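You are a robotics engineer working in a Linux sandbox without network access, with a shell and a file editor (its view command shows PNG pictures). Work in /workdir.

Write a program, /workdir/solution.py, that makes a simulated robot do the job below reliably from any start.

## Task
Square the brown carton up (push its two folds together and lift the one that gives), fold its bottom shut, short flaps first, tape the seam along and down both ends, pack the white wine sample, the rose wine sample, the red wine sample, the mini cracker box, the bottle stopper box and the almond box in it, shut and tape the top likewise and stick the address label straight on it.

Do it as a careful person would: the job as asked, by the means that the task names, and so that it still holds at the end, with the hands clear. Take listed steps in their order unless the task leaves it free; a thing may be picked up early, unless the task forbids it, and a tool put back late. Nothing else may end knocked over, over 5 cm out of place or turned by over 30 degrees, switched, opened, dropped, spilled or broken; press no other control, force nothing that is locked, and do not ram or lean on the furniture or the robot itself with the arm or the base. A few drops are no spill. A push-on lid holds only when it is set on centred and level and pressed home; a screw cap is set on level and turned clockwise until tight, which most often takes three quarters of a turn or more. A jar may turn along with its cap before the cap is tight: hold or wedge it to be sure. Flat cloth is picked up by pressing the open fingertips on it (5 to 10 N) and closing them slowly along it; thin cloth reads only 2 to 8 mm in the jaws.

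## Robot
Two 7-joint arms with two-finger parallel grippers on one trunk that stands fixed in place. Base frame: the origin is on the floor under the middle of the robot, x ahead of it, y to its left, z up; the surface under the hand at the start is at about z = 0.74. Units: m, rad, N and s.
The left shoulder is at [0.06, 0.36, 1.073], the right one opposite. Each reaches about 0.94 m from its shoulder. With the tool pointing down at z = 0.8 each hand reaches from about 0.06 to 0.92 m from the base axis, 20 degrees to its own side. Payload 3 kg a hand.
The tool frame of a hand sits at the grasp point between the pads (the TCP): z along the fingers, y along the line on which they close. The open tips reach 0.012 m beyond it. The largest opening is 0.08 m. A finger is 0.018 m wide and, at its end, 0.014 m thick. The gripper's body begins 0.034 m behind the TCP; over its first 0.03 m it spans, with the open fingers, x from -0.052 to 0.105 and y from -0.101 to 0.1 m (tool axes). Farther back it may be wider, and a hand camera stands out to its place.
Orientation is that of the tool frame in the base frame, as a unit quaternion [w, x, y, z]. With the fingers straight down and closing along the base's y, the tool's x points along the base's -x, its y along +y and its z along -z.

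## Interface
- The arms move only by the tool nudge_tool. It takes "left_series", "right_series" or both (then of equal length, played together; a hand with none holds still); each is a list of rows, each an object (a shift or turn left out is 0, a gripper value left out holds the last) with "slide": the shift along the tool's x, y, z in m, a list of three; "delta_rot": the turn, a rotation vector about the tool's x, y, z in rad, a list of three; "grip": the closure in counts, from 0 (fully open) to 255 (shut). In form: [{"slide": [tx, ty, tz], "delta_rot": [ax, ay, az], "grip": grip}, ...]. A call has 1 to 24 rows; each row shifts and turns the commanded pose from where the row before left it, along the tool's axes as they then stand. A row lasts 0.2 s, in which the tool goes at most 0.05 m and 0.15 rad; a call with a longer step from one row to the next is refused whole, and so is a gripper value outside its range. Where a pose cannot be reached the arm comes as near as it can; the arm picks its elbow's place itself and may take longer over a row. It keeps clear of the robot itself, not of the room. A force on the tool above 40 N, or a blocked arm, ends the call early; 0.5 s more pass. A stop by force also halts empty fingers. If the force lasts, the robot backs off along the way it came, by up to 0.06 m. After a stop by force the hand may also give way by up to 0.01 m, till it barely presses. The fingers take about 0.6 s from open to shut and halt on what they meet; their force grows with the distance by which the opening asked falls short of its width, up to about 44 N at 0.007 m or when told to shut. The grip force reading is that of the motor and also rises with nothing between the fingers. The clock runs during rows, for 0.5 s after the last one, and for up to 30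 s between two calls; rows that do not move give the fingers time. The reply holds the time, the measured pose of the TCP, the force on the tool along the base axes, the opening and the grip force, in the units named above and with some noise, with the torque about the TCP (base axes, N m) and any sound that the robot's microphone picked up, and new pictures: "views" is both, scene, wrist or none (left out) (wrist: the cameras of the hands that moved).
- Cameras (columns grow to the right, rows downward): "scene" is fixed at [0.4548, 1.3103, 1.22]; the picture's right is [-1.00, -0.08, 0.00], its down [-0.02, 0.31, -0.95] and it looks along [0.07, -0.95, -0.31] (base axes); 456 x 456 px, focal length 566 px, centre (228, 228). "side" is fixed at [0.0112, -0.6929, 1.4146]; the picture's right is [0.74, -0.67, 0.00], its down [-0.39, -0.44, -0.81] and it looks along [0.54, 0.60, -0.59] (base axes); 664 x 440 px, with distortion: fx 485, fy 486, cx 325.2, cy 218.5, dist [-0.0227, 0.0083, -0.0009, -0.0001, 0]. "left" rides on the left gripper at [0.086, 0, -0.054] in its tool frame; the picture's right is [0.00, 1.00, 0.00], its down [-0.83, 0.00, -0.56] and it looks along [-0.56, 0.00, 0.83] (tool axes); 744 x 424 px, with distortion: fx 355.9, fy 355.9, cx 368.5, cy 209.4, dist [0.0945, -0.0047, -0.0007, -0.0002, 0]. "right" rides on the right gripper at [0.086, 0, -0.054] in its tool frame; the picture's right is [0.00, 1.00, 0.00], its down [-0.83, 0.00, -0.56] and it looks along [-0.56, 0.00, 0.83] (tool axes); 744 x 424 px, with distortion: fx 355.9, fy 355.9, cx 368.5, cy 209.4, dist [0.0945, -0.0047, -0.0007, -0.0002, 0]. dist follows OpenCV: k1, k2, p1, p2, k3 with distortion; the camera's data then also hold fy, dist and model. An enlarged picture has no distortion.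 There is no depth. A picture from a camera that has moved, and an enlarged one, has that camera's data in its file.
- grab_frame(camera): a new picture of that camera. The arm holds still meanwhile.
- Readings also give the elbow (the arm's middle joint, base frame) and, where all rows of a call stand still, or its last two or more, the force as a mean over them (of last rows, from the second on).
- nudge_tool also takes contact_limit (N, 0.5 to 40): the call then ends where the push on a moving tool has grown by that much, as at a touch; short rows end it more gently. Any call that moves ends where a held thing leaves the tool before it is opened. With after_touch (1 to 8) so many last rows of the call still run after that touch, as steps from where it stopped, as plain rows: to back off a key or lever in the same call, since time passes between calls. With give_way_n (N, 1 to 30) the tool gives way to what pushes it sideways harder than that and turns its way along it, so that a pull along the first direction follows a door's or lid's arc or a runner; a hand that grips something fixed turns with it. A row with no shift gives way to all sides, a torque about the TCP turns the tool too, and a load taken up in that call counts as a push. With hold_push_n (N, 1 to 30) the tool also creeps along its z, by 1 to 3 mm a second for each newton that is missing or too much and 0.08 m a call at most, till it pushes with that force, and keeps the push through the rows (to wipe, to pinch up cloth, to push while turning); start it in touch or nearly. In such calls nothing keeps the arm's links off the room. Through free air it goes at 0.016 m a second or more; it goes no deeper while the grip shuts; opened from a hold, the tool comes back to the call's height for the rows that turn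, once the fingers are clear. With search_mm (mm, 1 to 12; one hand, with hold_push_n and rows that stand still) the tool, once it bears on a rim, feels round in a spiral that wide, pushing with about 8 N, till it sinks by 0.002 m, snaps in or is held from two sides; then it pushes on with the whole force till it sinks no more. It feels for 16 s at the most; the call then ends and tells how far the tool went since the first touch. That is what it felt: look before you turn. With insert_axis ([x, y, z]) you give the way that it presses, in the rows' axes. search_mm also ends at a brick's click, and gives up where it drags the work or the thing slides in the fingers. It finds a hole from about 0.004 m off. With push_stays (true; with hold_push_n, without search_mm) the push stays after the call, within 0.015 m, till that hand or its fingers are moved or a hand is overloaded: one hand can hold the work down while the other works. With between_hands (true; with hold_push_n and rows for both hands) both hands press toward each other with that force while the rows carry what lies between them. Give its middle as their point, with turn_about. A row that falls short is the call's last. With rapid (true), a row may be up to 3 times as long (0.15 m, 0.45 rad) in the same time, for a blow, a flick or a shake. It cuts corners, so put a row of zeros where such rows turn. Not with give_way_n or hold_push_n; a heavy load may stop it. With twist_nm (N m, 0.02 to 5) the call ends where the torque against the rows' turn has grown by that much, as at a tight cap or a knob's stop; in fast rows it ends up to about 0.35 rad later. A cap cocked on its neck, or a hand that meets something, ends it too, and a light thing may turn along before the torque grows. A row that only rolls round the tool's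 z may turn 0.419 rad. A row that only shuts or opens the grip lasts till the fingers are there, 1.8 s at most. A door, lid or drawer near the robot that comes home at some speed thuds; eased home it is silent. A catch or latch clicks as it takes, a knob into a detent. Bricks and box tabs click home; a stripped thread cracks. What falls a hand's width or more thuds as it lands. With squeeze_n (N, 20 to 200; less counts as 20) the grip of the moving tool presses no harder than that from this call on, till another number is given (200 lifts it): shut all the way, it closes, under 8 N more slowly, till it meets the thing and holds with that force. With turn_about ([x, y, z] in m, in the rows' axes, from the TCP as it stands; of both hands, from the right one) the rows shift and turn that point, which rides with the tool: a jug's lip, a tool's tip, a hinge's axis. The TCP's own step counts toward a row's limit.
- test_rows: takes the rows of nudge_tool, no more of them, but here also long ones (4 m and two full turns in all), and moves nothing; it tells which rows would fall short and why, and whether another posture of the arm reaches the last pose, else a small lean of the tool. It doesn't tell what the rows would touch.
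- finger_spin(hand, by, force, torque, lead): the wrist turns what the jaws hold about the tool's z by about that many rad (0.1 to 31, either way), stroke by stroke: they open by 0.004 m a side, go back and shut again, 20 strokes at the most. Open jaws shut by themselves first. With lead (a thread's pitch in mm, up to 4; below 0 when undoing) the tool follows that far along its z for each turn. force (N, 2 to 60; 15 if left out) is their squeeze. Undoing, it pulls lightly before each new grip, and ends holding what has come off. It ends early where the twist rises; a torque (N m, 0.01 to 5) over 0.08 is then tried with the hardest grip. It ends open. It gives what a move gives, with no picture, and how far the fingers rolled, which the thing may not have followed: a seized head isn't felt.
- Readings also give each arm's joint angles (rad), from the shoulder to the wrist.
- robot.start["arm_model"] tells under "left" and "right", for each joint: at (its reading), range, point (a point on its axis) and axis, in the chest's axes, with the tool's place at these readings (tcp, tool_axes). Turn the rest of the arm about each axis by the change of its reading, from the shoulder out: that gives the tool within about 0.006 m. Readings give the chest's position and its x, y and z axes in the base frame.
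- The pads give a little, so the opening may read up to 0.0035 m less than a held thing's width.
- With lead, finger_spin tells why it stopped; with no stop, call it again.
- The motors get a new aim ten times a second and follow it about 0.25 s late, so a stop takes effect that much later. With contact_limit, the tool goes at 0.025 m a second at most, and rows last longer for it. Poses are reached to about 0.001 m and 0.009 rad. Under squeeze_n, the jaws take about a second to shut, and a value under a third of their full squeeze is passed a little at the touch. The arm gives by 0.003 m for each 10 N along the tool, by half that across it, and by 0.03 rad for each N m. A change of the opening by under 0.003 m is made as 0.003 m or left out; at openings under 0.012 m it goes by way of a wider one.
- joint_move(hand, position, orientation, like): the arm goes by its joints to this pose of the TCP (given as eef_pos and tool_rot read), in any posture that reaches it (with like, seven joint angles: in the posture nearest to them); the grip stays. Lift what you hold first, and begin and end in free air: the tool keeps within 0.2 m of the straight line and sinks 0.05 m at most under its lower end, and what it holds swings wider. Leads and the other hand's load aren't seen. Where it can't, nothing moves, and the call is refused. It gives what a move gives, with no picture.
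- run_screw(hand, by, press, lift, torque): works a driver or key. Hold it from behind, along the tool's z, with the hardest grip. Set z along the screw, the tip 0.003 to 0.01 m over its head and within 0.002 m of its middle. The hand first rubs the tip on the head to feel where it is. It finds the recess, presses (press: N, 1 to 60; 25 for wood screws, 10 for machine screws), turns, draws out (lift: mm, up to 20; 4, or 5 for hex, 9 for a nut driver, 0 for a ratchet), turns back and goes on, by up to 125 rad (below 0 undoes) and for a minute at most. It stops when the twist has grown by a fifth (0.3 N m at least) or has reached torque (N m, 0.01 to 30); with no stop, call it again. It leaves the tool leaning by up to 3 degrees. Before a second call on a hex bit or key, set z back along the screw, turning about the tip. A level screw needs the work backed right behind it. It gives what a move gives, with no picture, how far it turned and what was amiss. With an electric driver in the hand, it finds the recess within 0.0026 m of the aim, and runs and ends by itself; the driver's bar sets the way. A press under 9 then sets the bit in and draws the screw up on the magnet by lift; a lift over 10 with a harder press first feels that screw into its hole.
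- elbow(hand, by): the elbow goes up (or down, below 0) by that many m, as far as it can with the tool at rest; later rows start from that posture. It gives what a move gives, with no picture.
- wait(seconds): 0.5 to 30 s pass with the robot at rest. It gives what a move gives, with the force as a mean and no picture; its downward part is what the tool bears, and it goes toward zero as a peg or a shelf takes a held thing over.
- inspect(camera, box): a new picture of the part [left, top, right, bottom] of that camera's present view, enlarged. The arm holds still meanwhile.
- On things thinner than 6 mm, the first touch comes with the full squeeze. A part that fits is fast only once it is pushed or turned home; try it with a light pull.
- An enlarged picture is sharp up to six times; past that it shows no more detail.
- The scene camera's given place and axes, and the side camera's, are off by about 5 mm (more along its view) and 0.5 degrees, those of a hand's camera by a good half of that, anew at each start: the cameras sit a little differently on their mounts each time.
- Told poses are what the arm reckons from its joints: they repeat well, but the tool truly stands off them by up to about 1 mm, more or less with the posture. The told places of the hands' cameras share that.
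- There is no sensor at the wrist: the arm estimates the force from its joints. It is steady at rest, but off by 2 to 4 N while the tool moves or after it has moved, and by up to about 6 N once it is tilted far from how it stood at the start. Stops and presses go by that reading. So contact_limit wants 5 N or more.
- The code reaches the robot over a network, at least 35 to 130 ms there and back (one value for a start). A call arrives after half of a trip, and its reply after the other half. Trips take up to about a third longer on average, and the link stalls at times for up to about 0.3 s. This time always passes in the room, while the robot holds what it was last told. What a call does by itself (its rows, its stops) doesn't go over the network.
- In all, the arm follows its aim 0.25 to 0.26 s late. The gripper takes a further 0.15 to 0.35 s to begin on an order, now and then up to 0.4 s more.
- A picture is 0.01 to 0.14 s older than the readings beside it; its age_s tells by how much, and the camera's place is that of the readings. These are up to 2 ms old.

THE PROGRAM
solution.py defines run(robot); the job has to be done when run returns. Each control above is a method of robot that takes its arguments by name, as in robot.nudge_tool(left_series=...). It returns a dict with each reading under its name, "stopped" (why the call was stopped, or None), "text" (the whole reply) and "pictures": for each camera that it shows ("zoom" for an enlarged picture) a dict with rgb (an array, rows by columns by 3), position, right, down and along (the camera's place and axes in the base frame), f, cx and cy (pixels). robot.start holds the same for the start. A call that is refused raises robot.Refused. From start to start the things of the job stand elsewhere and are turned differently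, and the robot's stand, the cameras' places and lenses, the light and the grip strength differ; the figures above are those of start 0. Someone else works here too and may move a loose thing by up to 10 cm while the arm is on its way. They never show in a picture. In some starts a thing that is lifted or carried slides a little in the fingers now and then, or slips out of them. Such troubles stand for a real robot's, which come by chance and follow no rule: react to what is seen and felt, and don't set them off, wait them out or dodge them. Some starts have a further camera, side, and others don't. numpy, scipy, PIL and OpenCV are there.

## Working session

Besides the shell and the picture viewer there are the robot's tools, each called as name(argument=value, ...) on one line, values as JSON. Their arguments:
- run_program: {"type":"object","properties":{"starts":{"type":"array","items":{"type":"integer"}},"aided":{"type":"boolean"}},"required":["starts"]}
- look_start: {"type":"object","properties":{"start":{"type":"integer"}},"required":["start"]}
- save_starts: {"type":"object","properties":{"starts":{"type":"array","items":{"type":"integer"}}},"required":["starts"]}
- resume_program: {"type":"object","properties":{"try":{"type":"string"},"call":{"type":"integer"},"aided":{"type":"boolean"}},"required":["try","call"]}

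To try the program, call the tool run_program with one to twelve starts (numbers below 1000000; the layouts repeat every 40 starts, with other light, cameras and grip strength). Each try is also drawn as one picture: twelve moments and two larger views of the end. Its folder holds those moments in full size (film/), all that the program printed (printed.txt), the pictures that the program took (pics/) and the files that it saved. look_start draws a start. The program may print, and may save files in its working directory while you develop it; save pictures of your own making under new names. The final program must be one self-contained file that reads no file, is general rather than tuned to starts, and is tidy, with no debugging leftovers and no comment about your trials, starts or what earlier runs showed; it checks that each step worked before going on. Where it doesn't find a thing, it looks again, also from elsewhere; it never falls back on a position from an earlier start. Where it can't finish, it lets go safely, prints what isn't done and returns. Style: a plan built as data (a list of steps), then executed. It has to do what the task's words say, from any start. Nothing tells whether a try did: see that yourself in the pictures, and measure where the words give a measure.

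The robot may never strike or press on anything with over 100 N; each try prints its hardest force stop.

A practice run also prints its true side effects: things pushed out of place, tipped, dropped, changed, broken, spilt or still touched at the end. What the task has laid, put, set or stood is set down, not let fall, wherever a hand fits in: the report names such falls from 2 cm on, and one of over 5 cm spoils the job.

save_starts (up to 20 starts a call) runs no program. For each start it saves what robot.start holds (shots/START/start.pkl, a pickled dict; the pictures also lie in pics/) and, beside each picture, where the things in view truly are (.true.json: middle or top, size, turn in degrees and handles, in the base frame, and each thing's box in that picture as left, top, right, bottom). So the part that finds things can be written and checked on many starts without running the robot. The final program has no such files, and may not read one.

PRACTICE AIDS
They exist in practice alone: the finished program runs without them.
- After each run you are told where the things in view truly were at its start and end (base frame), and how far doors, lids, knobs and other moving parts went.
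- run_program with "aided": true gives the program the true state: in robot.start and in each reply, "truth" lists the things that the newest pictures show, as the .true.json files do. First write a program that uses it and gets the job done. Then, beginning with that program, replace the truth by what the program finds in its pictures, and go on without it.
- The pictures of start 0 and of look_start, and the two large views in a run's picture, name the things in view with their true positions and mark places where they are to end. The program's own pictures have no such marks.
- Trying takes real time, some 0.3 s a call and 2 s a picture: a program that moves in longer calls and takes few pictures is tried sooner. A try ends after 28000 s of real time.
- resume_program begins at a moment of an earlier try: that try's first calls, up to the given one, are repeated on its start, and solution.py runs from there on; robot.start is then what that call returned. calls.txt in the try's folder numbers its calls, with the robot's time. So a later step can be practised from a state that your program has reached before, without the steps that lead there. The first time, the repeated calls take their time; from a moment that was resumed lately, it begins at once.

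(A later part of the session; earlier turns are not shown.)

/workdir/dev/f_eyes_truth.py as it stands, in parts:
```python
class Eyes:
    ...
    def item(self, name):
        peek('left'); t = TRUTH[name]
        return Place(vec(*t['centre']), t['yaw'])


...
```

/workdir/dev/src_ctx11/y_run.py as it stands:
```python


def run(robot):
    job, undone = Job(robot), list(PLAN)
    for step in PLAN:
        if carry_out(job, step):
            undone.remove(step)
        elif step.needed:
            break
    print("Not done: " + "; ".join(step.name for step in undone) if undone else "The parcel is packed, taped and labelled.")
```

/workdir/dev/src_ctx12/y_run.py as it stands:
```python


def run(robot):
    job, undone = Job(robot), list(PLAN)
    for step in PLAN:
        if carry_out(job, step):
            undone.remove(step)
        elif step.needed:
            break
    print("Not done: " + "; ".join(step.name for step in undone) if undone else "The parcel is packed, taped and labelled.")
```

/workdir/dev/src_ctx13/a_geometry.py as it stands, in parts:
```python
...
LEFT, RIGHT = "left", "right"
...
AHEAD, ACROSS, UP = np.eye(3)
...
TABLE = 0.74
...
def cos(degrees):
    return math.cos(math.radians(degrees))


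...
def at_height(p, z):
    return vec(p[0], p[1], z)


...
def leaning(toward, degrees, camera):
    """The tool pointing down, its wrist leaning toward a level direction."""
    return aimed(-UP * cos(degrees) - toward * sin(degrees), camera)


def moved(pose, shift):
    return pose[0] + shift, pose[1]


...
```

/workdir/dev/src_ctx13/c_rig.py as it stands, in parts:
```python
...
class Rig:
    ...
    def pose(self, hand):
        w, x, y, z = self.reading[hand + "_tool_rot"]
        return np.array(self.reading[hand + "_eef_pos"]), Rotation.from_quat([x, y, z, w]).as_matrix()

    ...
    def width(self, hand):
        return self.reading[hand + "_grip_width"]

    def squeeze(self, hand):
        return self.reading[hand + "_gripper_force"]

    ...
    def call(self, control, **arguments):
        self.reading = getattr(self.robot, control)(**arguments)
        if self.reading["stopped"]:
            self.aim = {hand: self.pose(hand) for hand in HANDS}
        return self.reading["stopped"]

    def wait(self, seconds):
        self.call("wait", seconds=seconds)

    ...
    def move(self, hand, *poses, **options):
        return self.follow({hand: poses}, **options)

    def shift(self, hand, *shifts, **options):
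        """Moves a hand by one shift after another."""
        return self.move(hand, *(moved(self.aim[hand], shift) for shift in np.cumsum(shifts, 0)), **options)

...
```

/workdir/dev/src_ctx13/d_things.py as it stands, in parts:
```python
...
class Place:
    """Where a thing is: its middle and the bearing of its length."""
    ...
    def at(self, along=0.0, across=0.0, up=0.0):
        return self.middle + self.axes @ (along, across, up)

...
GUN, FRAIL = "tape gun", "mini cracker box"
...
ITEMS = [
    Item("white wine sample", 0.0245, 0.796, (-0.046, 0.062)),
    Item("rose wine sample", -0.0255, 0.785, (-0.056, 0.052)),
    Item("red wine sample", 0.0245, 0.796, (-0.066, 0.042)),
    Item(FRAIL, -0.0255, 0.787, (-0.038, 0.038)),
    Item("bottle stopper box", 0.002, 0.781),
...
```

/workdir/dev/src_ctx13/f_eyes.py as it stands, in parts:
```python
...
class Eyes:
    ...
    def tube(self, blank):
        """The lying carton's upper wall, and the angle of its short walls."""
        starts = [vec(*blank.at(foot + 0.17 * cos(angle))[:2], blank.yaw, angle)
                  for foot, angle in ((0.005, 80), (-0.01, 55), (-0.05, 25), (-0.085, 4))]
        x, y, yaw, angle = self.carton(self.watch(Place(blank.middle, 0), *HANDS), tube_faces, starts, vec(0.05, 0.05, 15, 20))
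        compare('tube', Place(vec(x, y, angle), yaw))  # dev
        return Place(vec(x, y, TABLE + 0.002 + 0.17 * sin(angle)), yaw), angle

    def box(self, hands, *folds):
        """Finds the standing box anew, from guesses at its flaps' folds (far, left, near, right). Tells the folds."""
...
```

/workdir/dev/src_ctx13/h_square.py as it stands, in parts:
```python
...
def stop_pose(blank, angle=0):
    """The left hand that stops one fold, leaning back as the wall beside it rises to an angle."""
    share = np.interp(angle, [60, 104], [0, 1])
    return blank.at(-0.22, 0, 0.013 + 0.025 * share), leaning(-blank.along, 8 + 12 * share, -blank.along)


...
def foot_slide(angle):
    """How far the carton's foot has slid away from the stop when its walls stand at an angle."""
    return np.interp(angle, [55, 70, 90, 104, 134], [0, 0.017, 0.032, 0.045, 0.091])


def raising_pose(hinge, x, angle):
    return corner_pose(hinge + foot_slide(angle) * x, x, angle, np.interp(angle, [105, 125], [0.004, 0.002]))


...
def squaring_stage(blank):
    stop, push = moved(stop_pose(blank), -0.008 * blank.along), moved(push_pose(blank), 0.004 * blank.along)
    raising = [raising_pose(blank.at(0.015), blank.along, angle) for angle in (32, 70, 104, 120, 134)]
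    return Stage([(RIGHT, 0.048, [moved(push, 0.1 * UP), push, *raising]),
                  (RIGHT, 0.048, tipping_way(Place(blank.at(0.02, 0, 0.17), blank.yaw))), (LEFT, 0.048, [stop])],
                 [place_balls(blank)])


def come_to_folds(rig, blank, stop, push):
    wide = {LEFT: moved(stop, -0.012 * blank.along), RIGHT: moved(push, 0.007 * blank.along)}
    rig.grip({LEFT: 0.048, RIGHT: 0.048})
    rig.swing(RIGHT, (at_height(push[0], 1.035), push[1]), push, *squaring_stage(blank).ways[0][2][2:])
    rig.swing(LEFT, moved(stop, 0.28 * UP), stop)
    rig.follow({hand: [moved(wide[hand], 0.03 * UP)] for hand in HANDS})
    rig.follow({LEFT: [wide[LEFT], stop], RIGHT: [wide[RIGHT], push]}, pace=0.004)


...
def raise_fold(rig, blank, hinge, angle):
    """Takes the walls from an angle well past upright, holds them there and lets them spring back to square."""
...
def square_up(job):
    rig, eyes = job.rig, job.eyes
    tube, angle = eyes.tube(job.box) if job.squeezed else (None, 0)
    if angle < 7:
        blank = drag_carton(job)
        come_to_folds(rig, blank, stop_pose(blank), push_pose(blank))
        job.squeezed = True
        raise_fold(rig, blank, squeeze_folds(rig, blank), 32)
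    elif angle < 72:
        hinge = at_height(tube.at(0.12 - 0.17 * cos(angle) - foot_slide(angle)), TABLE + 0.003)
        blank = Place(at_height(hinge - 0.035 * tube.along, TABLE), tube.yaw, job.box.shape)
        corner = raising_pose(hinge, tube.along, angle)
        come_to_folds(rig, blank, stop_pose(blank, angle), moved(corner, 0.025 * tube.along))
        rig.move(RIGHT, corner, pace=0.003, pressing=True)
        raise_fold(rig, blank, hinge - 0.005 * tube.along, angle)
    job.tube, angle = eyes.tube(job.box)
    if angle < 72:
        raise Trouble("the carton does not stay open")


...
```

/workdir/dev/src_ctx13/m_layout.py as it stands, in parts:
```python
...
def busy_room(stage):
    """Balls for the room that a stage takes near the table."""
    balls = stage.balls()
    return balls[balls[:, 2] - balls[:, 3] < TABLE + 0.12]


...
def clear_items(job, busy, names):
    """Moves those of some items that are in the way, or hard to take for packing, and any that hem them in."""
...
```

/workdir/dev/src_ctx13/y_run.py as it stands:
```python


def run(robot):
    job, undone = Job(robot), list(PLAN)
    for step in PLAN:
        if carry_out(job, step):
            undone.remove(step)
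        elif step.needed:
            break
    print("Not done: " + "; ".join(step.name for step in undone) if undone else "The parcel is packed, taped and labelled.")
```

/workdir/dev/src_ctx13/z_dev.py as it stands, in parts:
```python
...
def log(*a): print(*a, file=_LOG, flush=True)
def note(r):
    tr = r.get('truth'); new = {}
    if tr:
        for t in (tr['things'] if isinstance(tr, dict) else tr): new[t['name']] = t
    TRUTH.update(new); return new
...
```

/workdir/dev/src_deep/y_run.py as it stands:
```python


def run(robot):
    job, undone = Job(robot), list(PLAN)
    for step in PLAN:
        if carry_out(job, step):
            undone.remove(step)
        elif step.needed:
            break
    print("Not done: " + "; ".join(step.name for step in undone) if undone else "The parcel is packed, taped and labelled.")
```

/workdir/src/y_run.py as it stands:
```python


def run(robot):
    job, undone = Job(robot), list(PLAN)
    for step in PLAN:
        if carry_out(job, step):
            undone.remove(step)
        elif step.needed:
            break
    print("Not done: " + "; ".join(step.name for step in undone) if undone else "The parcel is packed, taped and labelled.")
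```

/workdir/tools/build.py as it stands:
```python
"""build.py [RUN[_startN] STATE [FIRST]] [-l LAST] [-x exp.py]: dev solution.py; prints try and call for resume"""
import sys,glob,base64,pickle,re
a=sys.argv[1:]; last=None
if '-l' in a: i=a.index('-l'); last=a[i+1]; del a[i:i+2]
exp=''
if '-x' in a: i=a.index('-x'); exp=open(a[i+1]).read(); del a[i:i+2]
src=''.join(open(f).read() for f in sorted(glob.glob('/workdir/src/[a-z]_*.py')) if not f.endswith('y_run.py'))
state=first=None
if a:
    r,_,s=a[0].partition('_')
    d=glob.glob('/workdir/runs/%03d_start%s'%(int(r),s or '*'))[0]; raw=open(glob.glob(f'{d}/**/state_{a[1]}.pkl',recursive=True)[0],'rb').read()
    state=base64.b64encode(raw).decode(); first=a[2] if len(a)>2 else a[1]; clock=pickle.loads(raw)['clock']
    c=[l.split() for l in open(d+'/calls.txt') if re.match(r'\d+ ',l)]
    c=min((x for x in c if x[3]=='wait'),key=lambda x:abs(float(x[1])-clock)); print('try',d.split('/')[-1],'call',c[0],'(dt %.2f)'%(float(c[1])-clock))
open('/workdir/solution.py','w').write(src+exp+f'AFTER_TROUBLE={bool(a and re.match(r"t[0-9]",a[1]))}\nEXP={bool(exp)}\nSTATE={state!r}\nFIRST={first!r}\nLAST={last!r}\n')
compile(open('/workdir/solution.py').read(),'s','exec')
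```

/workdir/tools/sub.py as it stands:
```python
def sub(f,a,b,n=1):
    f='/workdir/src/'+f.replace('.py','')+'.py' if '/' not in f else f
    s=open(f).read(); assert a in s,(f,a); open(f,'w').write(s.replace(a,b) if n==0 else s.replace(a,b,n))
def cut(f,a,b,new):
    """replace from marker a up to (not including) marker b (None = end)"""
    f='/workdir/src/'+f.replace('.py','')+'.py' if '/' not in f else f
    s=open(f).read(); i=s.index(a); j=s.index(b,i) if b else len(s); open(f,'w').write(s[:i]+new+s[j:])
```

```bash
cd /workdir && awk '/== square/,/== stand/' runs/090_start16/log.txt | grep -v "^\.   find\|jm \[" | grep -B12 -A0 "TROUBLE" | cut -c1-150; echo; grep -h "TROUBLE.*square_up" runs/0[5-9]*/log.txt | sed 's/:[0-9]*//g' | cut -c1-200 | sed 's/(the readings.*@/@/; s/row [0-9]*//' | sort | uniq -c; grep -l "== square" runs/0[5-9]*/log.txt | wc -l;  grep -c "TROUBLE.*square_up" runs/0[5-9]*/log.txt | grep -v ":0"
```

```text
.200.5 l [0.507 0.246 0.755] e [1 0 1] 0.00 F [ 0  1 -1] w0.048  
.200.5 r [ 0.653 -0.172  0.754] e [0 0 0] 0.00 F [0 0 0] w0.048  
 203.8 r [ 0.647 -0.155  0.754] e [  9 -25   1] 0.00 F [1 0 0] w0.048  row 14 (right hand): the force on the tool changed by as mu
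 205.4 l [0.506 0.251 0.755] e [-1  3  0] 0.00 F [-3  9  0] w0.048  
 205.4 r [ 0.646 -0.152  0.76 ] e [ 2 -5 -1] 0.00 F [ 5 -8  0] w0.048  
 206.4 l [0.505 0.252 0.755] e [-1  3  0] 0.00 F [-5 11  2] w0.048  
 206.4 r [ 0.646 -0.151  0.76 ] e [ 3 -6  0] 0.00 F [  5 -13   0] w0.048  
 207.4 l [0.505 0.253 0.755] e [-1  4  0] 0.01 F [-6 14  2] w0.048  
 207.4 r [ 0.646 -0.15   0.76 ] e [ 3 -8  0] 0.00 F [  6 -15   0] w0.048  
 208.4 l [0.505 0.254 0.755] e [-1  6  0] 0.01 F [-7 17  2] w0.048  
 208.4 r [ 0.645 -0.149  0.76 ] e [  4 -10   0] 0.01 F [  8 -19   0] w0.048  
 211.0 r [ 0.641 -0.133  0.833] e [ 4 -8 -3] 0.01 F [ 2 -3  0] w0.048  row 9 (right hand): the force on the tool passed its limit 
TROUBLE stopped in row 9 (right hand): the force on the tool passed its limit at 40 N (the readings are from after the @square_up:1467 squeeze_folds:1

      1 TROUBLE stopped in  (left hand) the force on the tool passed its limit at 104 N @square_up come_to_folds follow
      5 TROUBLE stopped in  (left hand) the force on the tool passed its limit at 40 N @square_up come_to_folds follow
      3 TROUBLE stopped in  (left hand) the force on the tool passed its limit at 40 N @square_up raise_fold follow
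      1 TROUBLE stopped in  (left hand) the force on the tool passed its limit at 46 N @square_up come_to_folds follow
      1 TROUBLE stopped in  (left hand) the force on the tool passed its limit at 74 N @square_up come_to_folds follow
      1 TROUBLE stopped in  (right hand) the force on the tool passed its limit at 40 N @square_up drag_carton follow
      1 TROUBLE stopped in  (right hand) the force on the tool passed its limit at 40 N @square_up raise_fold shift move follow
      1 TROUBLE stopped in  (right hand) the force on the tool passed its limit at 40 N @square_up squeeze_folds move follow
      2 TROUBLE stopped in  (right hand) the force on the tool passed its limit at 41 N @square_up raise_fold follow
      1 TROUBLE stopped in  (right hand) the force on the tool passed its limit at 43 N @square_up raise_fold follow
      1 TROUBLE the carton does not stay open @square_up
      2 TROUBLE the carton is not to be seen @square_up drag_carton look_at_blank locate
      1 TROUBLE the left hand fell short by 0.083 m and 0.05 rad @square_up drag_carton follow
      1 TROUBLE the left hand fell short by 0.083 m and 0.06 rad @square_up drag_carton follow
      2 TROUBLE the left hand fell short by 0.084 m and 0.06 rad @square_up drag_carton follow
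      1 TROUBLE the right hand fell short by 0.018 m and 0.01 rad @square_up raise_fold follow
      1 TROUBLE the right hand fell short by 0.021 m and 0.00 rad @square_up move follow
67
runs/069_start14/log.txt:4
runs/069_start3/log.txt:4
runs/072_start3/log.txt:2
runs/079_start14/log.txt:1
runs/082_start6/log.txt:3
runs/090_start16/log.txt:1
runs/092_start12/log.txt:6
runs/092_start23/log.txt:2
runs/092_start9/log.txt:3
```

```bash
cd /workdir && awk '/== square/,/== stand/' runs/092_start12/log.txt | grep "CMP\|tube\|TROUBLE" | cut -c1-150; grep -n "def tube" -A28 src/f_eyes.py; grep -n "def tube_faces" -B1 -A16 src/*.py | cut -d- -f3-
```

```text
    CMP carton [ 0.647 -0.057] 36 err [2 1] 0.1 
    CMP carton [ 0.583 -0.009] -11 err [ 2 -1] -0.5 
    CMP carton [ 0.584 -0.014] -60 err [ 3 -1] 0.4 
    CMP carton [ 0.582 -0.021] -105 err [ 0 -1] -0.4 
    CMP carton [ 0.581 -0.021] -109 err [ 0 -1] -0.2 
TROUBLE stopped in row 13 (left hand): the force on the tool passed its limit at 40 N (the readings are from after the @square_up:1472 raise_fold:1456
    CMP tube [ 0.569 -0.058] -109 err [3 4] 0.1 angle 2
TROUBLE stopped in row 7 (right hand): the force on the tool passed its limit at 41 N (the readings are from after the @square_up:1479 raise_fold:1456
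    CMP tube [ 0.591 -0.015] -107 err [ 5 12] 0.2 angle 2
TROUBLE stopped in row 3 (right hand): the force on the tool passed its limit at 40 N (the readings are from after the @square_up:1479 raise_fold:1457
    CMP tube [0.605 0.029] -106 err [ 6 18] -0.2 angle 2
TROUBLE stopped in row 5 (left hand): the force on the tool passed its limit at 46 N (the readings are from after the  @square_up:1477 come_to_folds:1
    CMP tube [0.605 0.029] -106 err [ 6 17] -0.3 angle 2
TROUBLE stopped in row 6 (left hand): the force on the tool passed its limit at 74 N (the readings are from after the  @square_up:1477 come_to_folds:1
    CMP tube [0.605 0.029] -106 err [ 6 17] -0.2 angle 2
TROUBLE stopped in row 6 (left hand): the force on the tool passed its limit at 104 N (the readings are from after the @square_up:1477 come_to_folds:1
25:def tube_faces(values):
26-    """The lying carton, from the middle and bearing of its upper wall and the angle at which its short walls stand."""
27-    x, y, yaw, angle = values
28-    back, top = -0.17 * cos(angle), 0.17 * sin(angle) + 0.004
29-    ring = np.array([(-0.122, 0, top), (0.122, 0, top), (back + 0.122, 0, 0), (back - 0.122, 0, 0)])
30-    rims = [corners + 0.136 * side * ACROSS for corners, side in ((ring, 1), (ring, -1), (np.roll(ring, 1, 0), -1), (np.roll(ring, 1, 0), 1))]
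31-    return Place(vec(x, y, TABLE), yaw).outer(np.stack(rims, 1))
32-
33-
34-def box_faces(hinges, values):
35-    """The standing box, from its middle, bearing and skew and the folds of its far, left, near and right flaps."""
36-    x, y, yaw, skew, *folds = values
37-    along, across = heading(yaw) * (LENGTH / 2 + 0.002), heading(yaw + 90 + skew) * (WIDTH / 2 + 0.002)
38-    foot = vec(x, y, TABLE) + [along - across, along + across, across - along, -along - across]
39-    faces = [foot]
40-    for a, b, fold, lower in zip(foot, np.roll(foot, -1, 0), folds, (0.004, 0, 0.004, 0)):
41-        hinge = (hinges - TABLE - lower) * UP
42-        tip = hinge + FLAP * (UP * cos(fold) + heading(bearing(b - a) + 90) * sin(fold))
43-        faces += [[a, b, b + hinge, a + hinge], [a + hinge, b + hinge, b + tip, a + tip]]
44-    return np.array(faces)
45-
46-
47-def far_hand(box):
48-    """The hand that has the shorter way to the box's far end."""
49-    return LEFT if box.at(0.2)[1] > -0.01 else RIGHT
50-
51-
52-def watch_pose(hand, box):
53-    """A hand beside and above the box, its camera looking at it."""
--
213:    def tube(self, blank):
214-        """The lying carton's upper wall, and the angle of its short walls."""
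215-        starts = [vec(*blank.at(foot + 0.17 * cos(angle))[:2], blank.yaw, angle)
216-                  for foot, angle in ((0.005, 80), (-0.01, 55), (-0.05, 25), (-0.085, 4))]
217-        x, y, yaw, angle = self.carton(self.watch(Place(blank.middle, 0), *HANDS), tube_faces, starts, vec(0.05, 0.05, 15, 20))
218-        compare('tube', Place(vec(x, y, angle), yaw))  # dev
219-        return Place(vec(x, y, TABLE + 0.002 + 0.17 * sin(angle)), yaw), angle
220-
221-    def box(self, hands, *folds):
222-        """Finds the standing box anew, from guesses at its flaps' folds (far, left, near, right). Tells the folds."""
223-        box = self.places["carton"]
224-        hinges = box.middle[2]
225-        values = self.carton(self.watch(box, *hands), lambda values: box_faces(hinges, values),
226-                             [vec(*box.middle[:2], box.yaw, 0, *fold) for fold in folds],
227-                             vec(0.05, 0.05, 15, 0.2 if hinges == UPRIGHT else 3, 5, 5, 5, 5))
228-        self.places["carton"] = box_at(values, values[2], hinges)
229-        compare('box', self.places["carton"])  # dev
230-        return values[4:]
231-
232-    def upright_flaps(self):
233-        """The hands at whose sides a long flap stands up."""
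234-        box = self.places["carton"]
235-        views = self.watch(box, *HANDS)
236-        guess = Guess(CARD, lambda folds: box_faces(box.middle[2], [*box.middle[:2], box.yaw, 0, *folds]),
237-                      vec(75, 0, 75, 0), np.full(4, 3))
238-        fit(views, [guess])
239-        shown = [np.concatenate([view.shows(guess.faces(guess.values), index, DIM_CARD) for view in views]) for index in (4, 8)]
240-        log('    NOTE flaps', *('%.1f' % points.mean() for points in shown))  # dev
241-        return {hand for hand, points in zip(HANDS, shown) if points.mean() > 0.45}

src/f_eyes.py:25:def tube_faces(values):
    """The lying carton, from the middle and bearing of its upper wall and the angle at which its short walls stand."""
    x, y, yaw, angle = values
    back, top = -0.17 * cos(angle), 0.17 * sin(angle) + 0.004
    ring = np.array([(-0.122, 0, top), (0.122, 0, top), (back + 0.122, 0, 0), (back - 0.122, 0, 0)])
    rims = [corners + 0.136 * side * ACROSS for corners, side in ((ring, 1), (ring, -1), (np.roll(ring, 1, 0), -1), (np.roll(ring, 1, 0), 1))]
    return Place(vec(x, y, TABLE), yaw).outer(np.stack(rims, 1))


def box_faces(hinges, values):
    """The standing box, from its middle, bearing and skew and the folds of its far, left, near and right flaps."""
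    x, y, yaw, skew, *folds = values
    along, across = heading(yaw) * (LENGTH / 2 + 0.002), heading(yaw + 90 + skew) * (WIDTH / 2 + 0.002)
    foot = vec(x, y, TABLE) + [along - across, along + across, across - along, -along - across]
    faces = [foot]
    for a, b, fold, lower in zip(foot, np.roll(foot, -1, 0), folds, (0.004, 0, 0.004, 0)):
        hinge = (hinges - TABLE - lower) * UP
```

```bash
cd /workdir && awk '/== pack3/,0' runs/092_start25/log.txt | cut -c1-170 | head -64; grep -h "frail" runs/09[02]*/log.txt | awk '{printf "%.4f/%s ",$2,$3}'
```

```text
== pack3 825 14:28
    mini cracker box left -1 0.005 0 0 0.011
.827.5 l [0.588 0.096 1.06 ] e [0 0 0] 0.00 F [ 0  0 -3] w0.072  
.828.7 l [0.588 0.096 1.06 ] e [0 0 0] 0.00 F [ 0  0 -3] w0.065  
 831.1 l [0.781 0.421 1.06 ] jm [-0.04  0.59 -0.07  1.25  0.04  1.3  -0.11] 
.832.5 l [0.82  0.424 0.933] e [0 0 0] 0.01 F [ 0  0 -1] w0.065  
.833.9 l [0.82  0.426 0.822] e [0 1 1] 0.01 F [ 0 -1 -2] w0.065  
.   find mini cracker box 0.78 1.00 295 [ 0.815   0.4245 -0.1503]
.   unmoved 1.00 166 0.000
    CMP mini cracker box [0.815 0.425] -0 err [1 0] -0.2 
.835.7 l [0.82  0.425 0.801] e [0 0 0] 0.01 F [0 0 1] w0.065  
.837.9 l [0.82  0.424 0.77 ] e [ 0  0 -1] 0.01 F [ 0  0 -1] w0.065  
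.839.1 l [0.82  0.424 0.77 ] e [ 0  0 -1] 0.01 F [ 0  0 -1] w0.048  
.839.9 l [0.82  0.424 0.77 ] e [ 0  0 -1] 0.01 F [ 0  0 -1] w0.048  
.841.1 l [0.82  0.424 0.77 ] e [ 0  0 -1] 0.01 F [ 0  0 -1] w0.043  
.842.4 l [0.82  0.424 0.77 ] e [ 0  0 -1] 0.01 F [ 0  0 -1] w0.046  
.843.5 l [0.82  0.424 0.77 ] e [ 0  0 -1] 0.01 F [ 0  0 -1] w0.042  
.844.8 l [0.82  0.424 0.77 ] e [ 0  0 -1] 0.01 F [ 0  0 -1] w0.045  
.846.1 l [0.82  0.424 0.77 ] e [ 0  0 -1] 0.01 F [ 0  0 -1] w0.042  
    frail 0.042 1.9
    carton [ 0.5914  0.1236 -5.0072  0.0251  0.232   0.9546 -0.2583  3.3715] 161 0.99 [0. 0.]
    CMP box [0.591 0.124] -5 err [1 3] 0.1 l-2 r-0 f-1 b1 w90 z0.843
 851.7 l [0.688 0.237 0.987] e [ 0 -1 -1] 0.00 F [ 1  2 -2] w0.042   heard: crack
.854.9 l [0.588 0.098 0.989] e [-1  0 -1] 0.00 F [ 1  1 -2] w0.042  
.857.5 l [0.589 0.098 0.881] e [0 0 1] 0.00 F [1 0 1] w0.042  
.862.3 l [0.564 0.1   0.802] e [0 0 0] 0.01 F [ 0 -1  0] w0.042  
.864.5 l [0.564 0.1   0.787] e [ 0 -1  0] 0.01 F [0 0 0] w0.042  
.865.5 l [0.564 0.1   0.787] e [ 0 -1  0] 0.00 F [0 0 0] w0.054  
.866.7 l [0.565 0.101 0.812] e [1 0 0] 0.01 F [ 0  0 -2] w0.054  
.867.9 l [0.564 0.1   0.812] e [-1  0  0] 0.00 F [ 0  0 -1] w0.000  
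.869.1 l [0.605 0.097 0.806] e [0 0 0] 0.01 F [-2  2 -2] w0.000  
.872.3 l [0.589 0.098 0.779] e [0 0 0] 0.01 F [1 0 0] w0.000  
.873.5 l [0.589 0.098 0.779] e [0 0 0] 0.01 F [1 0 0] w0.048  
.874.6 l [0.589 0.098 0.779] e [0 0 0] 0.01 F [1 0 0] w0.039  
.877.2 l [0.589 0.098 1.04 ] e [0 0 0] 0.01 F [-1  0 -2] w0.039  
    inbox mini cracker box 0.00
TROUBLE the mini cracker box is not in the box @pack:2007
.879.7 l [0.589 0.098 1.07 ] e [0 0 0] 0.00 F [ 0  0 -2] w0.039  
.879.7 r [ 0.566 -0.156  1.149] e [0 0 0] 0.00 F [ 1 -2 -1] w0.080  
 881.9 r [ 0.42  -0.461  1.14 ] jm [-0.26 -0.58 -0.02  2.46 -0.    1.27 -0.26] 
 884.0 l [0.42 0.46 1.14] jm [-0.25 -0.58 -0.02  2.46 -0.01  1.27 -0.26] 
 887.0 r [ 0.568 -0.146  1.12 ] jm [ 0.23 -0.08  0.09  2.07  0.28  1.06 -1.28] 
    mini cracker box left -1 0.005 0 0 0.011
.888.2 l [0.42 0.46 1.14] e [0 0 0] 0.00 F [ 1 -1 -2] w0.065  
 891.0 l [0.781 0.421 1.059] jm [-0.08  0.59 -0.01  1.25  0.01  1.3  -0.09] 
.892.3 l [0.82  0.424 0.934] e [0 0 1] 0.01 F [ 1  0 -3] w0.065  
.893.6 l [0.821 0.425 0.822] e [1 0 1] 0.01 F [-1  0 -2] w0.065  
.   find mini cracker box 0.83 0.98 291 [ 0.8146  0.4239 -0.2301]
.   unmoved 0.98 166 0.001
    CMP mini cracker box [0.815 0.424] -0 err [ 1 -1] -0.2 
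.895.4 l [0.82  0.424 0.8  ] e [ 0  0 -1] 0.01 F [0 0 0] w0.065  
.897.6 l [0.819 0.424 0.771] e [0 0 0] 0.01 F [1 0 0] w0.065  
.898.8 l [0.819 0.424 0.771] e [0 0 0] 0.01 F [1 0 0] w0.048  
.899.6 l [0.819 0.424 0.771] e [0 0 0] 0.01 F [1 0 0] w0.048  
.900.5 l [0.819 0.424 0.771] e [0 0 0] 0.01 F [1 0 0] w0.043  
.901.8 l [0.819 0.424 0.771] e [0 0 0] 0.01 F [1 0 0] w0.046  
.903.0 l [0.819 0.424 0.771] e [0 0 0] 0.01 F [1 0 0] w0.042  
.904.3 l [0.819 0.424 0.771] e [0 0 0] 0.01 F [1 0 0] w0.045  
.905.6 l [0.819 0.424 0.771] e [0 0 0] 0.01 F [1 0 0] w0.041  
.906.9 l [0.819 0.424 0.771] e [0 0 0] 0.01 F [1 0 0] w0.045  
.907.9 l [0.819 0.424 0.771] e [0 0 0] 0.01 F [1 0 0] w0.041  
    frail 0.0414 0.0
.909.1 l [0.819 0.424 0.771] e [0 0 0] 0.01 F [1 0 0] w0.065  
    mini cracker box left -1 0.005 0 0 0.011
0.0416/1.9 0.0417/2.0 0.0417/1.9 0.0452/5.0 0.0415/1.8 0.0406/5.9 0.0416/1.8 0.0416/2.2 0.0415/2.0 0.0416/2.4 0.0416/2.2 0.0412/4.3 0.0418/1.9 0.0414/2.3 0.0416/1.8 0.0416/1.9 0.0409/4.2 0.0415/2.0 0.0413/1.9 0.0417/3.4 0.0420/1.9 0.0414/0.0 0.0414/0.0 0.0414/0.0 0.0414/0.2 0.0414/0.0 0.0414/0.2 0.0414/0.1 0.0414/0.0 0.0414/0.1 0.0414/0.0 0.0414/0.0 0.0414/0.0 0.0414/0.0 0.0414/0.1 0.0414/0.0 0.0414/2.7 0.0419/3.5 0.0418/1.5 0.0418/2.5 0.0407/6.7 0.0408/5.7 0.0416/1.5 
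```

```bash
cd /workdir; grep -n "" runs/092_start25/calls.txt | awk -F: '$1>=425 && $1<=470' | cut -c1-200 | grep -n "84[3-9]\.\|85[0-5]\." | head -20; grep -l "crack\b" runs/*/log.txt
```

```text
runs/051_start62/log.txt
runs/051_start63/log.txt
runs/052_start62/log.txt
runs/064_start68/log.txt
runs/065_start68/log.txt
runs/066_start68/log.txt
runs/069_start15/log.txt
runs/075_start29/log.txt
runs/075_start9/log.txt
runs/092_start25/log.txt
```

```bash
cd /workdir && grep -E " (84[3-9]|85[0-5])(\.[0-9])? ?s?" runs/092_start25/calls.txt | cut -c1-240 | head -12; for r in 075_start29 075_start9 069_start15; do echo $r; grep -B7 -A1 "crack\b" runs/$r/log.txt | grep -v "find\|carton\|CMP" | cut -c1-150 | head -9; done; awk '/== room/,/== square/' runs/092_start25/log.txt | grep -A32 "mini cracker box left" | grep -v find | cut -c1-120 | tail -22
```

```text
418 843.5 s nudge_tool
419 844.8 s nudge_tool
420 846.1 s nudge_tool
421 846.2 s grab_frame
422 851.7 s nudge_tool
423 854.9 s nudge_tool
075_start29
.715.4 l [0.51  0.278 0.988] e [ 2 -1 -1] 0.01 F [-1  1  1] w0.042  
.718.0 l [0.555 0.184 0.989] e [ 1  1 -1] 0.01 F [-2  1  2] w0.042  
.720.5 l [0.554 0.182 0.881] e [-1  0  1] 0.00 F [0 1 2] w0.042  
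.725.2 l [0.53  0.182 0.804] e [ 1 -1  2] 0.00 F [1 0 6] w0.042  
 726.9 l [0.529 0.182 0.797] e [ 0 -1 10] 0.01 F [-1  1  2] w0.042  row 6 (left hand): the force on the tool changed by as much
.727.9 l [0.529 0.182 0.797] e [0 0 0] 0.00 F [-1  1  2] w0.054  
.729.0 l [0.529 0.182 0.822] e [0 0 0] 0.00 F [0 1 1] w0.054  
 730.2 l [0.529 0.182 0.822] e [0 0 0] 0.00 F [0 1 1] w0.029   heard: crack
.731.4 l [0.57  0.182 0.805] e [0 0 0] 0.00 F [-2  2  1] w0.027  
075_start9
.723.4 l [0.495 0.297 0.989] e [0 1 0] 0.00 F [ 0  0 -1] w0.042  
.726.6 l [0.541 0.147 0.99 ] e [0 0 0] 0.00 F [-1  1 -2] w0.042  
.729.3 l [0.541 0.146 0.88 ] e [ 0 -1  0] 0.01 F [-1 -2  0] w0.042  
.734.1 l [0.516 0.148 0.803] e [1 0 1] 0.01 F [ 0 -1  2] w0.042  
 736.5 l [0.515 0.147 0.792] e [0 0 5] 0.01 F [ 0  0 -1] w0.042  row 8 (left hand): the force on the tool changed by as much
.737.5 l [0.515 0.147 0.792] e [0 0 0] 0.00 F [ 1  0 -2] w0.054  
.738.7 l [0.515 0.148 0.817] e [0 1 0] 0.00 F [ 0  0 -2] w0.054  
 740.3 l [0.515 0.147 0.817] e [ 0 -1  0] 0.00 F [-1  0 -2] w0.029   heard: crack
.741.7 l [0.557 0.146 0.806] e [ 0 -1  1] 0.01 F [-2  0 -2] w0.026  
069_start15
.98.0 l [0.596 0.315 0.82 ] e [ 0 -1 -1] 0.00 F [1 2 2] w0.064  
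.100.8 l [0.596 0.315 0.802] e [0 0 1] 0.00 F [0 0 1] w0.064  
.103.0 l [0.596 0.315 0.771] e [0 0 0] 0.00 F [1 1 2] w0.064  
 105.1 l [0.595 0.315 0.771] e [-1  0  0] 0.00 F [1 1 2] w0.041   heard: crack
.106.3 l [0.595 0.315 0.771] e [-1  0  0] 0.00 F [1 1 2] w0.064  
.191.3 l [0.689 0.285 0.771] e [1 0 0] 0.00 F [1 0 1] w0.064  
.192.5 l [0.689 0.285 0.771] e [1 0 0] 0.00 F [1 1 1] w0.047  
.193.2 l [0.689 0.285 0.771] e [1 0 0] 0.00 F [1 0 1] w0.047  
.194.5 l [0.689 0.285 0.771] e [1 0 0] 0.00 F [1 1 1] w0.043  
.195.8 l [0.689 0.285 0.771] e [1 0 0] 0.00 F [1 0 1] w0.046  
.196.8 l [0.689 0.285 0.771] e [1 0 0] 0.00 F [1 1 1] w0.042  
.198.1 l [0.689 0.285 0.771] e [1 0 0] 0.00 F [1 0 1] w0.046  
.199.3 l [0.689 0.285 0.771] e [1 0 0] 0.00 F [1 1 1] w0.042  
    frail 0.0417 3.4
.203.7 l [0.815 0.425 0.819] e [0 0 0] 0.00 F [ 1  0 -1] w0.042  
.205.5 l [0.815 0.425 0.791] e [0 0 0] 0.00 F [0 0 0] w0.042  
.208.1 l [0.815 0.425 0.772] e [0 0 1] 0.00 F [ 1 -1  0] w0.042  
.209.1 l [0.815 0.425 0.77 ] e [ 0  0 -1] 0.00 F [ 0 -1  0] w0.064  
.211.1 l [0.779 0.422 1.06 ] e [0 0 0] 0.00 F [ 1  0 -2] w0.064  
.   unmoved 1.00 103 0.000
    CMP mini cracker box [0.815 0.425] -0 err [1 0] -0.2 
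    awkward ['bottle stopper box', 'almond box']
    bottle stopper box left -1 0 0 0 0.011
.213.5 l [0.779 0.423 1.06 ] e [0 0 0] 0.00 F [-1  0 -1] w0.054  
 216.6 l [0.756 0.261 1.06 ] jm [ 0.18  0.5  -0.05  1.39  0.02  1.25  1.56] 
.218.0 l [0.762 0.259 0.932] e [ 0 -1  0] 0.00 F [ 0  0 -2] w0.054  
.219.3 l [0.762 0.26  0.821] e [1 0 2] 0.00 F [ 0 -1  0] w0.054  
```

```bash
cd /workdir && cat > /tmp/e.py <<'E'
exec(open('tools/sub.py').read())
sub('h_square','''    share = np.interp(angle, [60, 104], [0, 1])
    return blank.at(-0.22, 0, 0.013 + 0.025 * share), leaning(-blank.along, 8 + 12 * share, -blank.along)
''','''    height, lean = (np.interp(angle, [35, 60, 104], values) for values in ([0.0143, 0.0155, 0.038], [3, 8, 20]))
    return blank.at(-0.22, 0, height), leaning(-blank.along, lean, -blank.along)
''')
sub('h_square','[moved(wide[hand], 0.03 * UP)]','[moved(wide[hand], 0.05 * UP)]')
sub('h_square','''        hinge = at_height(tube.at(0.12 - 0.17 * cos(angle) - foot_slide(angle)), TABLE + 0.003)
        blank = Place(at_height(hinge - 0.035 * tube.along, TABLE), tube.yaw, job.box.shape)
        corner = raising_pose(hinge, tube.along, angle)
        come_to_folds(rig, blank, stop_pose(blank, angle), moved(corner, 0.025 * tube.along))
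        rig.move(RIGHT, corner, pace=0.003, pressing=True)
        raise_fold(rig, blank, hinge - 0.005 * tube.along, angle)
''','''        hinge = at_height(tube.at(0.107 - 0.17 * cos(angle) - foot_slide(angle)), TABLE + 0.003)
        blank = eyes.places["carton"] = Place(at_height(hinge - 0.022 * tube.along, TABLE), tube.yaw, job.box.shape)
        corner = raising_pose(hinge, tube.along, angle)
        clear_items(job, busy_room(squaring_stage(blank)), [item.name for item in ITEMS])
        come_to_folds(rig, blank, stop_pose(blank, angle), moved(corner, 0.035 * tube.along))
        rig.move(RIGHT, corner, pace=0.003, pressing=True)
        raise_fold(rig, blank, hinge, angle)
''')
E
python3 /tmp/e.py
cat > /tmp/x1.py <<'E'
def exp(job):
    rig=job.rig
    def show(tag):
        new=note(ROBOT.grab_frame(camera='left')); t=new.get(FRAIL,{})
        log('EXP',tag,'%.1f'%rig.reading['clock'],rig.pose(LEFT)[0].round(4),rig.width(LEFT),rig.squeeze(LEFT),t.get('centre'),t.get('size'),t.get('tilt'),[x for x in rig.reading['text'].split('\n') if 'heard' in x])
    show('begin')
    for i in range(8):
        rig.shift(LEFT,0.01*UP,pace=0.005); show(i)
    for i in range(3):
        rig.shift(LEFT,-0.05*AHEAD,pace=0.01); show(i)
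E
python3 tools/build.py 92_25 pack3 -x /tmp/x1.py
```

```text
try 092_start25 call 404 (dt 0.00)
```

resume_program(try="092_start25", call=421, aided=true)

```text
start 25: the program ran to its end; ended at 861 s after 24 calls; force stops 0; side effects: parcel crackers broken; picture: runs/093_start25/film.png
truly, at the start (base frame, m): brown carton middle [0.607, -0.066, 0.742], turned -97.0 degrees; white wine sample middle [0.54, 0.101, 0.758], turned -17.0 degrees; brown carton inside top [0.563, -0.061, 0.828], turned -97.0 degrees; rose wine sample middle [0.849, 0.259, 0.758], turned -9.0 degrees; red wine sample middle [0.805, -0.175, 0.758], turned 164.0 degrees; mini cracker box middle [0.688, 0.286, 0.757], turned -72.0 degrees; bottle stopper box middle [0.76, 0.26, 0.756], turned 82.0 degrees; almond box middle [0.839, 0.16, 0.755], turned -3.0 degrees; address label middle [0.576, -0.612, 0.815], turned -97.0 degrees; brown carton back wall middle [0.587, -0.235, 0.752], turned to 178.0 degrees (shut 90.0, open 0.0); brown carton back bottom flap middle [0.493, -0.224, 0.752], turned to 0.0 degrees (shut 90.0, open 0.0); brown carton right wall middle [0.582, -0.27, 0.745], turned to 2.0 degrees (shut 90.0, open 0.0); brown carton right bottom flap middle [0.493, -0.259, 0.745], turned to -0.0 degrees (shut 90.0, open 0.0); brown carton back top flap middle [0.68, -0.246, 0.752], turned to 0.0 degrees (shut 90.0, open 0.0); brown carton front bottom flap middle [0.514, -0.055, 0.742], turned to 0.0 degrees (shut 90.0, open 0.0); brown carton left wall middle [0.611, -0.032, 0.749], turned to 2.0 degrees (shut 90.0, open 0.0)
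truly, at the end (base frame, m): brown carton middle [0.598, 0.207, 0.792], turned -5.0 degrees; rose wine sample middle [0.505, 0.11, 0.765], turned -95.0 degrees; red wine sample middle [0.65, 0.097, 0.765], turned 85.0 degrees; mini cracker box middle [0.814, 0.425, 0.757], turned 0.0 degrees; bottle stopper box middle [0.715, 0.3, 0.756], turned 89.0 degrees; almond box middle [0.565, 0.449, 0.755], turned -1.0 degrees; address label middle [0.576, -0.612, 0.815], turned -97.0 degrees; brown carton front top flap middle [0.598, 0.208, 0.886], turned to -1.4 degrees (shut 90.0, open 0.0); brown carton back top flap middle [0.583, 0.035, 0.886], turned to 0.9 degrees (shut 90.0, open 0.0); brown carton right top flap middle [0.712, 0.11, 0.882], turned to -0.0 degrees (shut 90.0, open 0.0); brown carton right wall middle [0.712, 0.11, 0.792], turned to 89.9 degrees (shut 90.0, open 0.0); brown carton right bottom flap middle [0.669, 0.114, 0.745], turned to 89.7 degrees (shut 90.0, open 0.0); brown carton left top flap middle [0.468, 0.131, 0.882], turned to -1.5 degrees (shut 90.0, open 0.0); brown carton left wall middle [0.469, 0.131, 0.792], turned to 89.9 degrees (shut 90.0, open 0.0); brown carton back bottom flap middle [0.587, 0.077, 0.742], turned to 90.0 degrees (shut 90.0, open 0.0); brown carton back wall middle [0.583, 0.034, 0.792], turned to 90.1 degrees (shut 90.0, open 0.0)
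truly, parts that move: brown carton back wall turns from 90 (shut) to 0 (open) degrees: 178 at the start, 45.1 to 178 on the way, 90.1 at the end; brown carton back bottom flap turns from 90 (shut) to 0 (open) degrees: 0 at the start, -2.8 to 90.3 on the way, 90 at the end; brown carton right wall turns from 90 (shut) to 0 (open) degrees: 2 at the start, 2 to 134.9 on the way, 89.9 at the end; brown carton right bottom flap turns from 90 (shut) to 0 (open) degrees: -0 at the start, -0 to 119.9 on the way, 89.7 at the end; brown carton back top flap turns from 90 (shut) to 0 (open) degrees: 0 at the start, -0.2 to 1 on the way, 0.9 at the end; brown carton front bottom flap turns from 90 (shut) to 0 (open) degrees: 0 at the start, -1.5 to 90.2 on the way, 90 at the end; brown carton left wall turns from 90 (shut) to 0 (open) degrees: 2 at the start, 2 to 113.1 on the way, 89.9 at the end; brown carton left bottom flap turns from 90 (shut) to 0 (open) degrees: 0 at the start, 0 to 120 on the way, 89.7 at the end
```

```bash
cd /workdir; grep EXP runs/093*/log.txt
```

```text
EXP begin 846.2 [0.82   0.4244 0.7701] 0.042 2.3 [0.814, 0.425, 0.757] [0.085, 0.042, 0.034] 0 []
EXP 0 847.9 [0.8203 0.4244 0.7802] 0.0417 0.1 [0.814, 0.425, 0.757] [0.085, 0.042, 0.034] 0 ['heard: crack']
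EXP 1 849.0 [0.8204 0.4246 0.7902] 0.0417 0.0 [0.814, 0.425, 0.757] [0.085, 0.042, 0.034] 0 []
EXP 2 850.1 [0.8201 0.4243 0.8002] 0.0417 0.0 [0.814, 0.425, 0.757] [0.085, 0.042, 0.034] 0 []
EXP 3 851.2 [0.8204 0.4242 0.8105] 0.0417 0.2 [0.814, 0.425, 0.757] [0.085, 0.042, 0.034] 0 []
EXP 4 852.3 [0.8203 0.4243 0.8203] 0.0417 0.1 [0.814, 0.425, 0.757] [0.085, 0.042, 0.034] 0 []
EXP 5 853.4 [0.8204 0.4244 0.8308] 0.0417 0.0 [0.814, 0.425, 0.757] [0.085, 0.042, 0.034] 0 []
EXP 6 854.5 [0.8209 0.4245 0.8409] 0.0417 0.0 [0.814, 0.425, 0.757] [0.085, 0.042, 0.034] 0 []
EXP 7 855.6 [0.8197 0.4238 0.8506] 0.0417 0.1 [0.814, 0.425, 0.757] [0.085, 0.042, 0.034] 0 []
EXP 0 857.3 [0.7699 0.4235 0.8505] 0.0417 0.1 [0.814, 0.425, 0.757] [0.085, 0.042, 0.034] 0 []
EXP 1 859.0 [0.7197 0.4234 0.851 ] 0.0417 0.1 [0.814, 0.425, 0.757] [0.085, 0.042, 0.034] 0 []
EXP 2 860.6 [0.6695 0.4232 0.8505] 0.0417 0.1 [0.814, 0.425, 0.757] [0.085, 0.042, 0.034] 0 []
```

```bash
cd /workdir && for f in $(grep -l "frail 0.040\|frail 0.0452\|frail 0.0412" runs/09[02]*/log.txt); do echo $f; grep -B3 -A4 "frail 0.040\|frail 0.0452\|frail 0.0412" $f | grep -o "w0\.[0-9]*\|frail.*" | tr '\n' ' '; echo; done
cat > /tmp/x1.py <<'E'
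def exp(job):
    rig=job.rig
    def st(): return '%.1f/%.1f%s'%(1000*rig.width(LEFT),rig.squeeze(LEFT),' CRACK'*('crack\n' in rig.reading['text']+'\n'))
    def ask(c,n=0):
        rig.call('nudge_tool',left_series=[{'grip':c}]); out=[st()]
        for _ in range(n): rig.wait(0.7); out.append(st())
        return ' '.join(out)
    log('EXP open',ask(100)); log('EXP',rig.reading['text'][:600].replace('\n',' | '))
    rig.shift(LEFT,0.03*UP,pace=0.01)
    for c in range(117,129): ask(c-13); log('EXP air',c,'%.2f'%(80*(1-c/255)),ask(c,1))
    ask(100); rig.shift(LEFT,-0.03*UP,pace=0.01)
    for c in (118,119,120,121,121,122,122,123,123):
        ask(c-13); s=ask(c,4); rig.shift(LEFT,0.012*UP,pace=0.012); s+=' up '+st(); t=note(ROBOT.grab_frame(camera='left')).get(FRAIL,{})
        rig.shift(LEFT,-0.012*UP,pace=0.005); log('EXP box',c,s,t.get('centre'),t.get('tilt'),st())
E
python3 tools/build.py 92_25 pack3 -x /tmp/x1.py
```

```text
runs/090_start16/log.txt
w0.048 w0.048 w0.045 frail 0.0452 5.0 w0.043 w0.043 w0.080 
runs/090_start17/log.txt
w0.042 w0.046 w0.041 frail 0.0406 5.9 w0.041 w0.041 w0.041 w0.064 
runs/090_start3/log.txt
w0.042 w0.046 w0.041 frail 0.0412 4.3 w0.041 w0.041 
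runs/092_start21/log.txt
w0.042 w0.046 w0.041 frail 0.0409 4.2 w0.041 w0.041 
runs/092_start47/log.txt
w0.041 w0.045 w0.041 frail 0.0407 6.7 w0.041 w0.041 
runs/092_start9/log.txt
w0.042 w0.046 w0.041 frail 0.0408 5.7 w0.041 w0.041 w0.041 w0.064 
try 092_start25 call 404 (dt 0.00)
```

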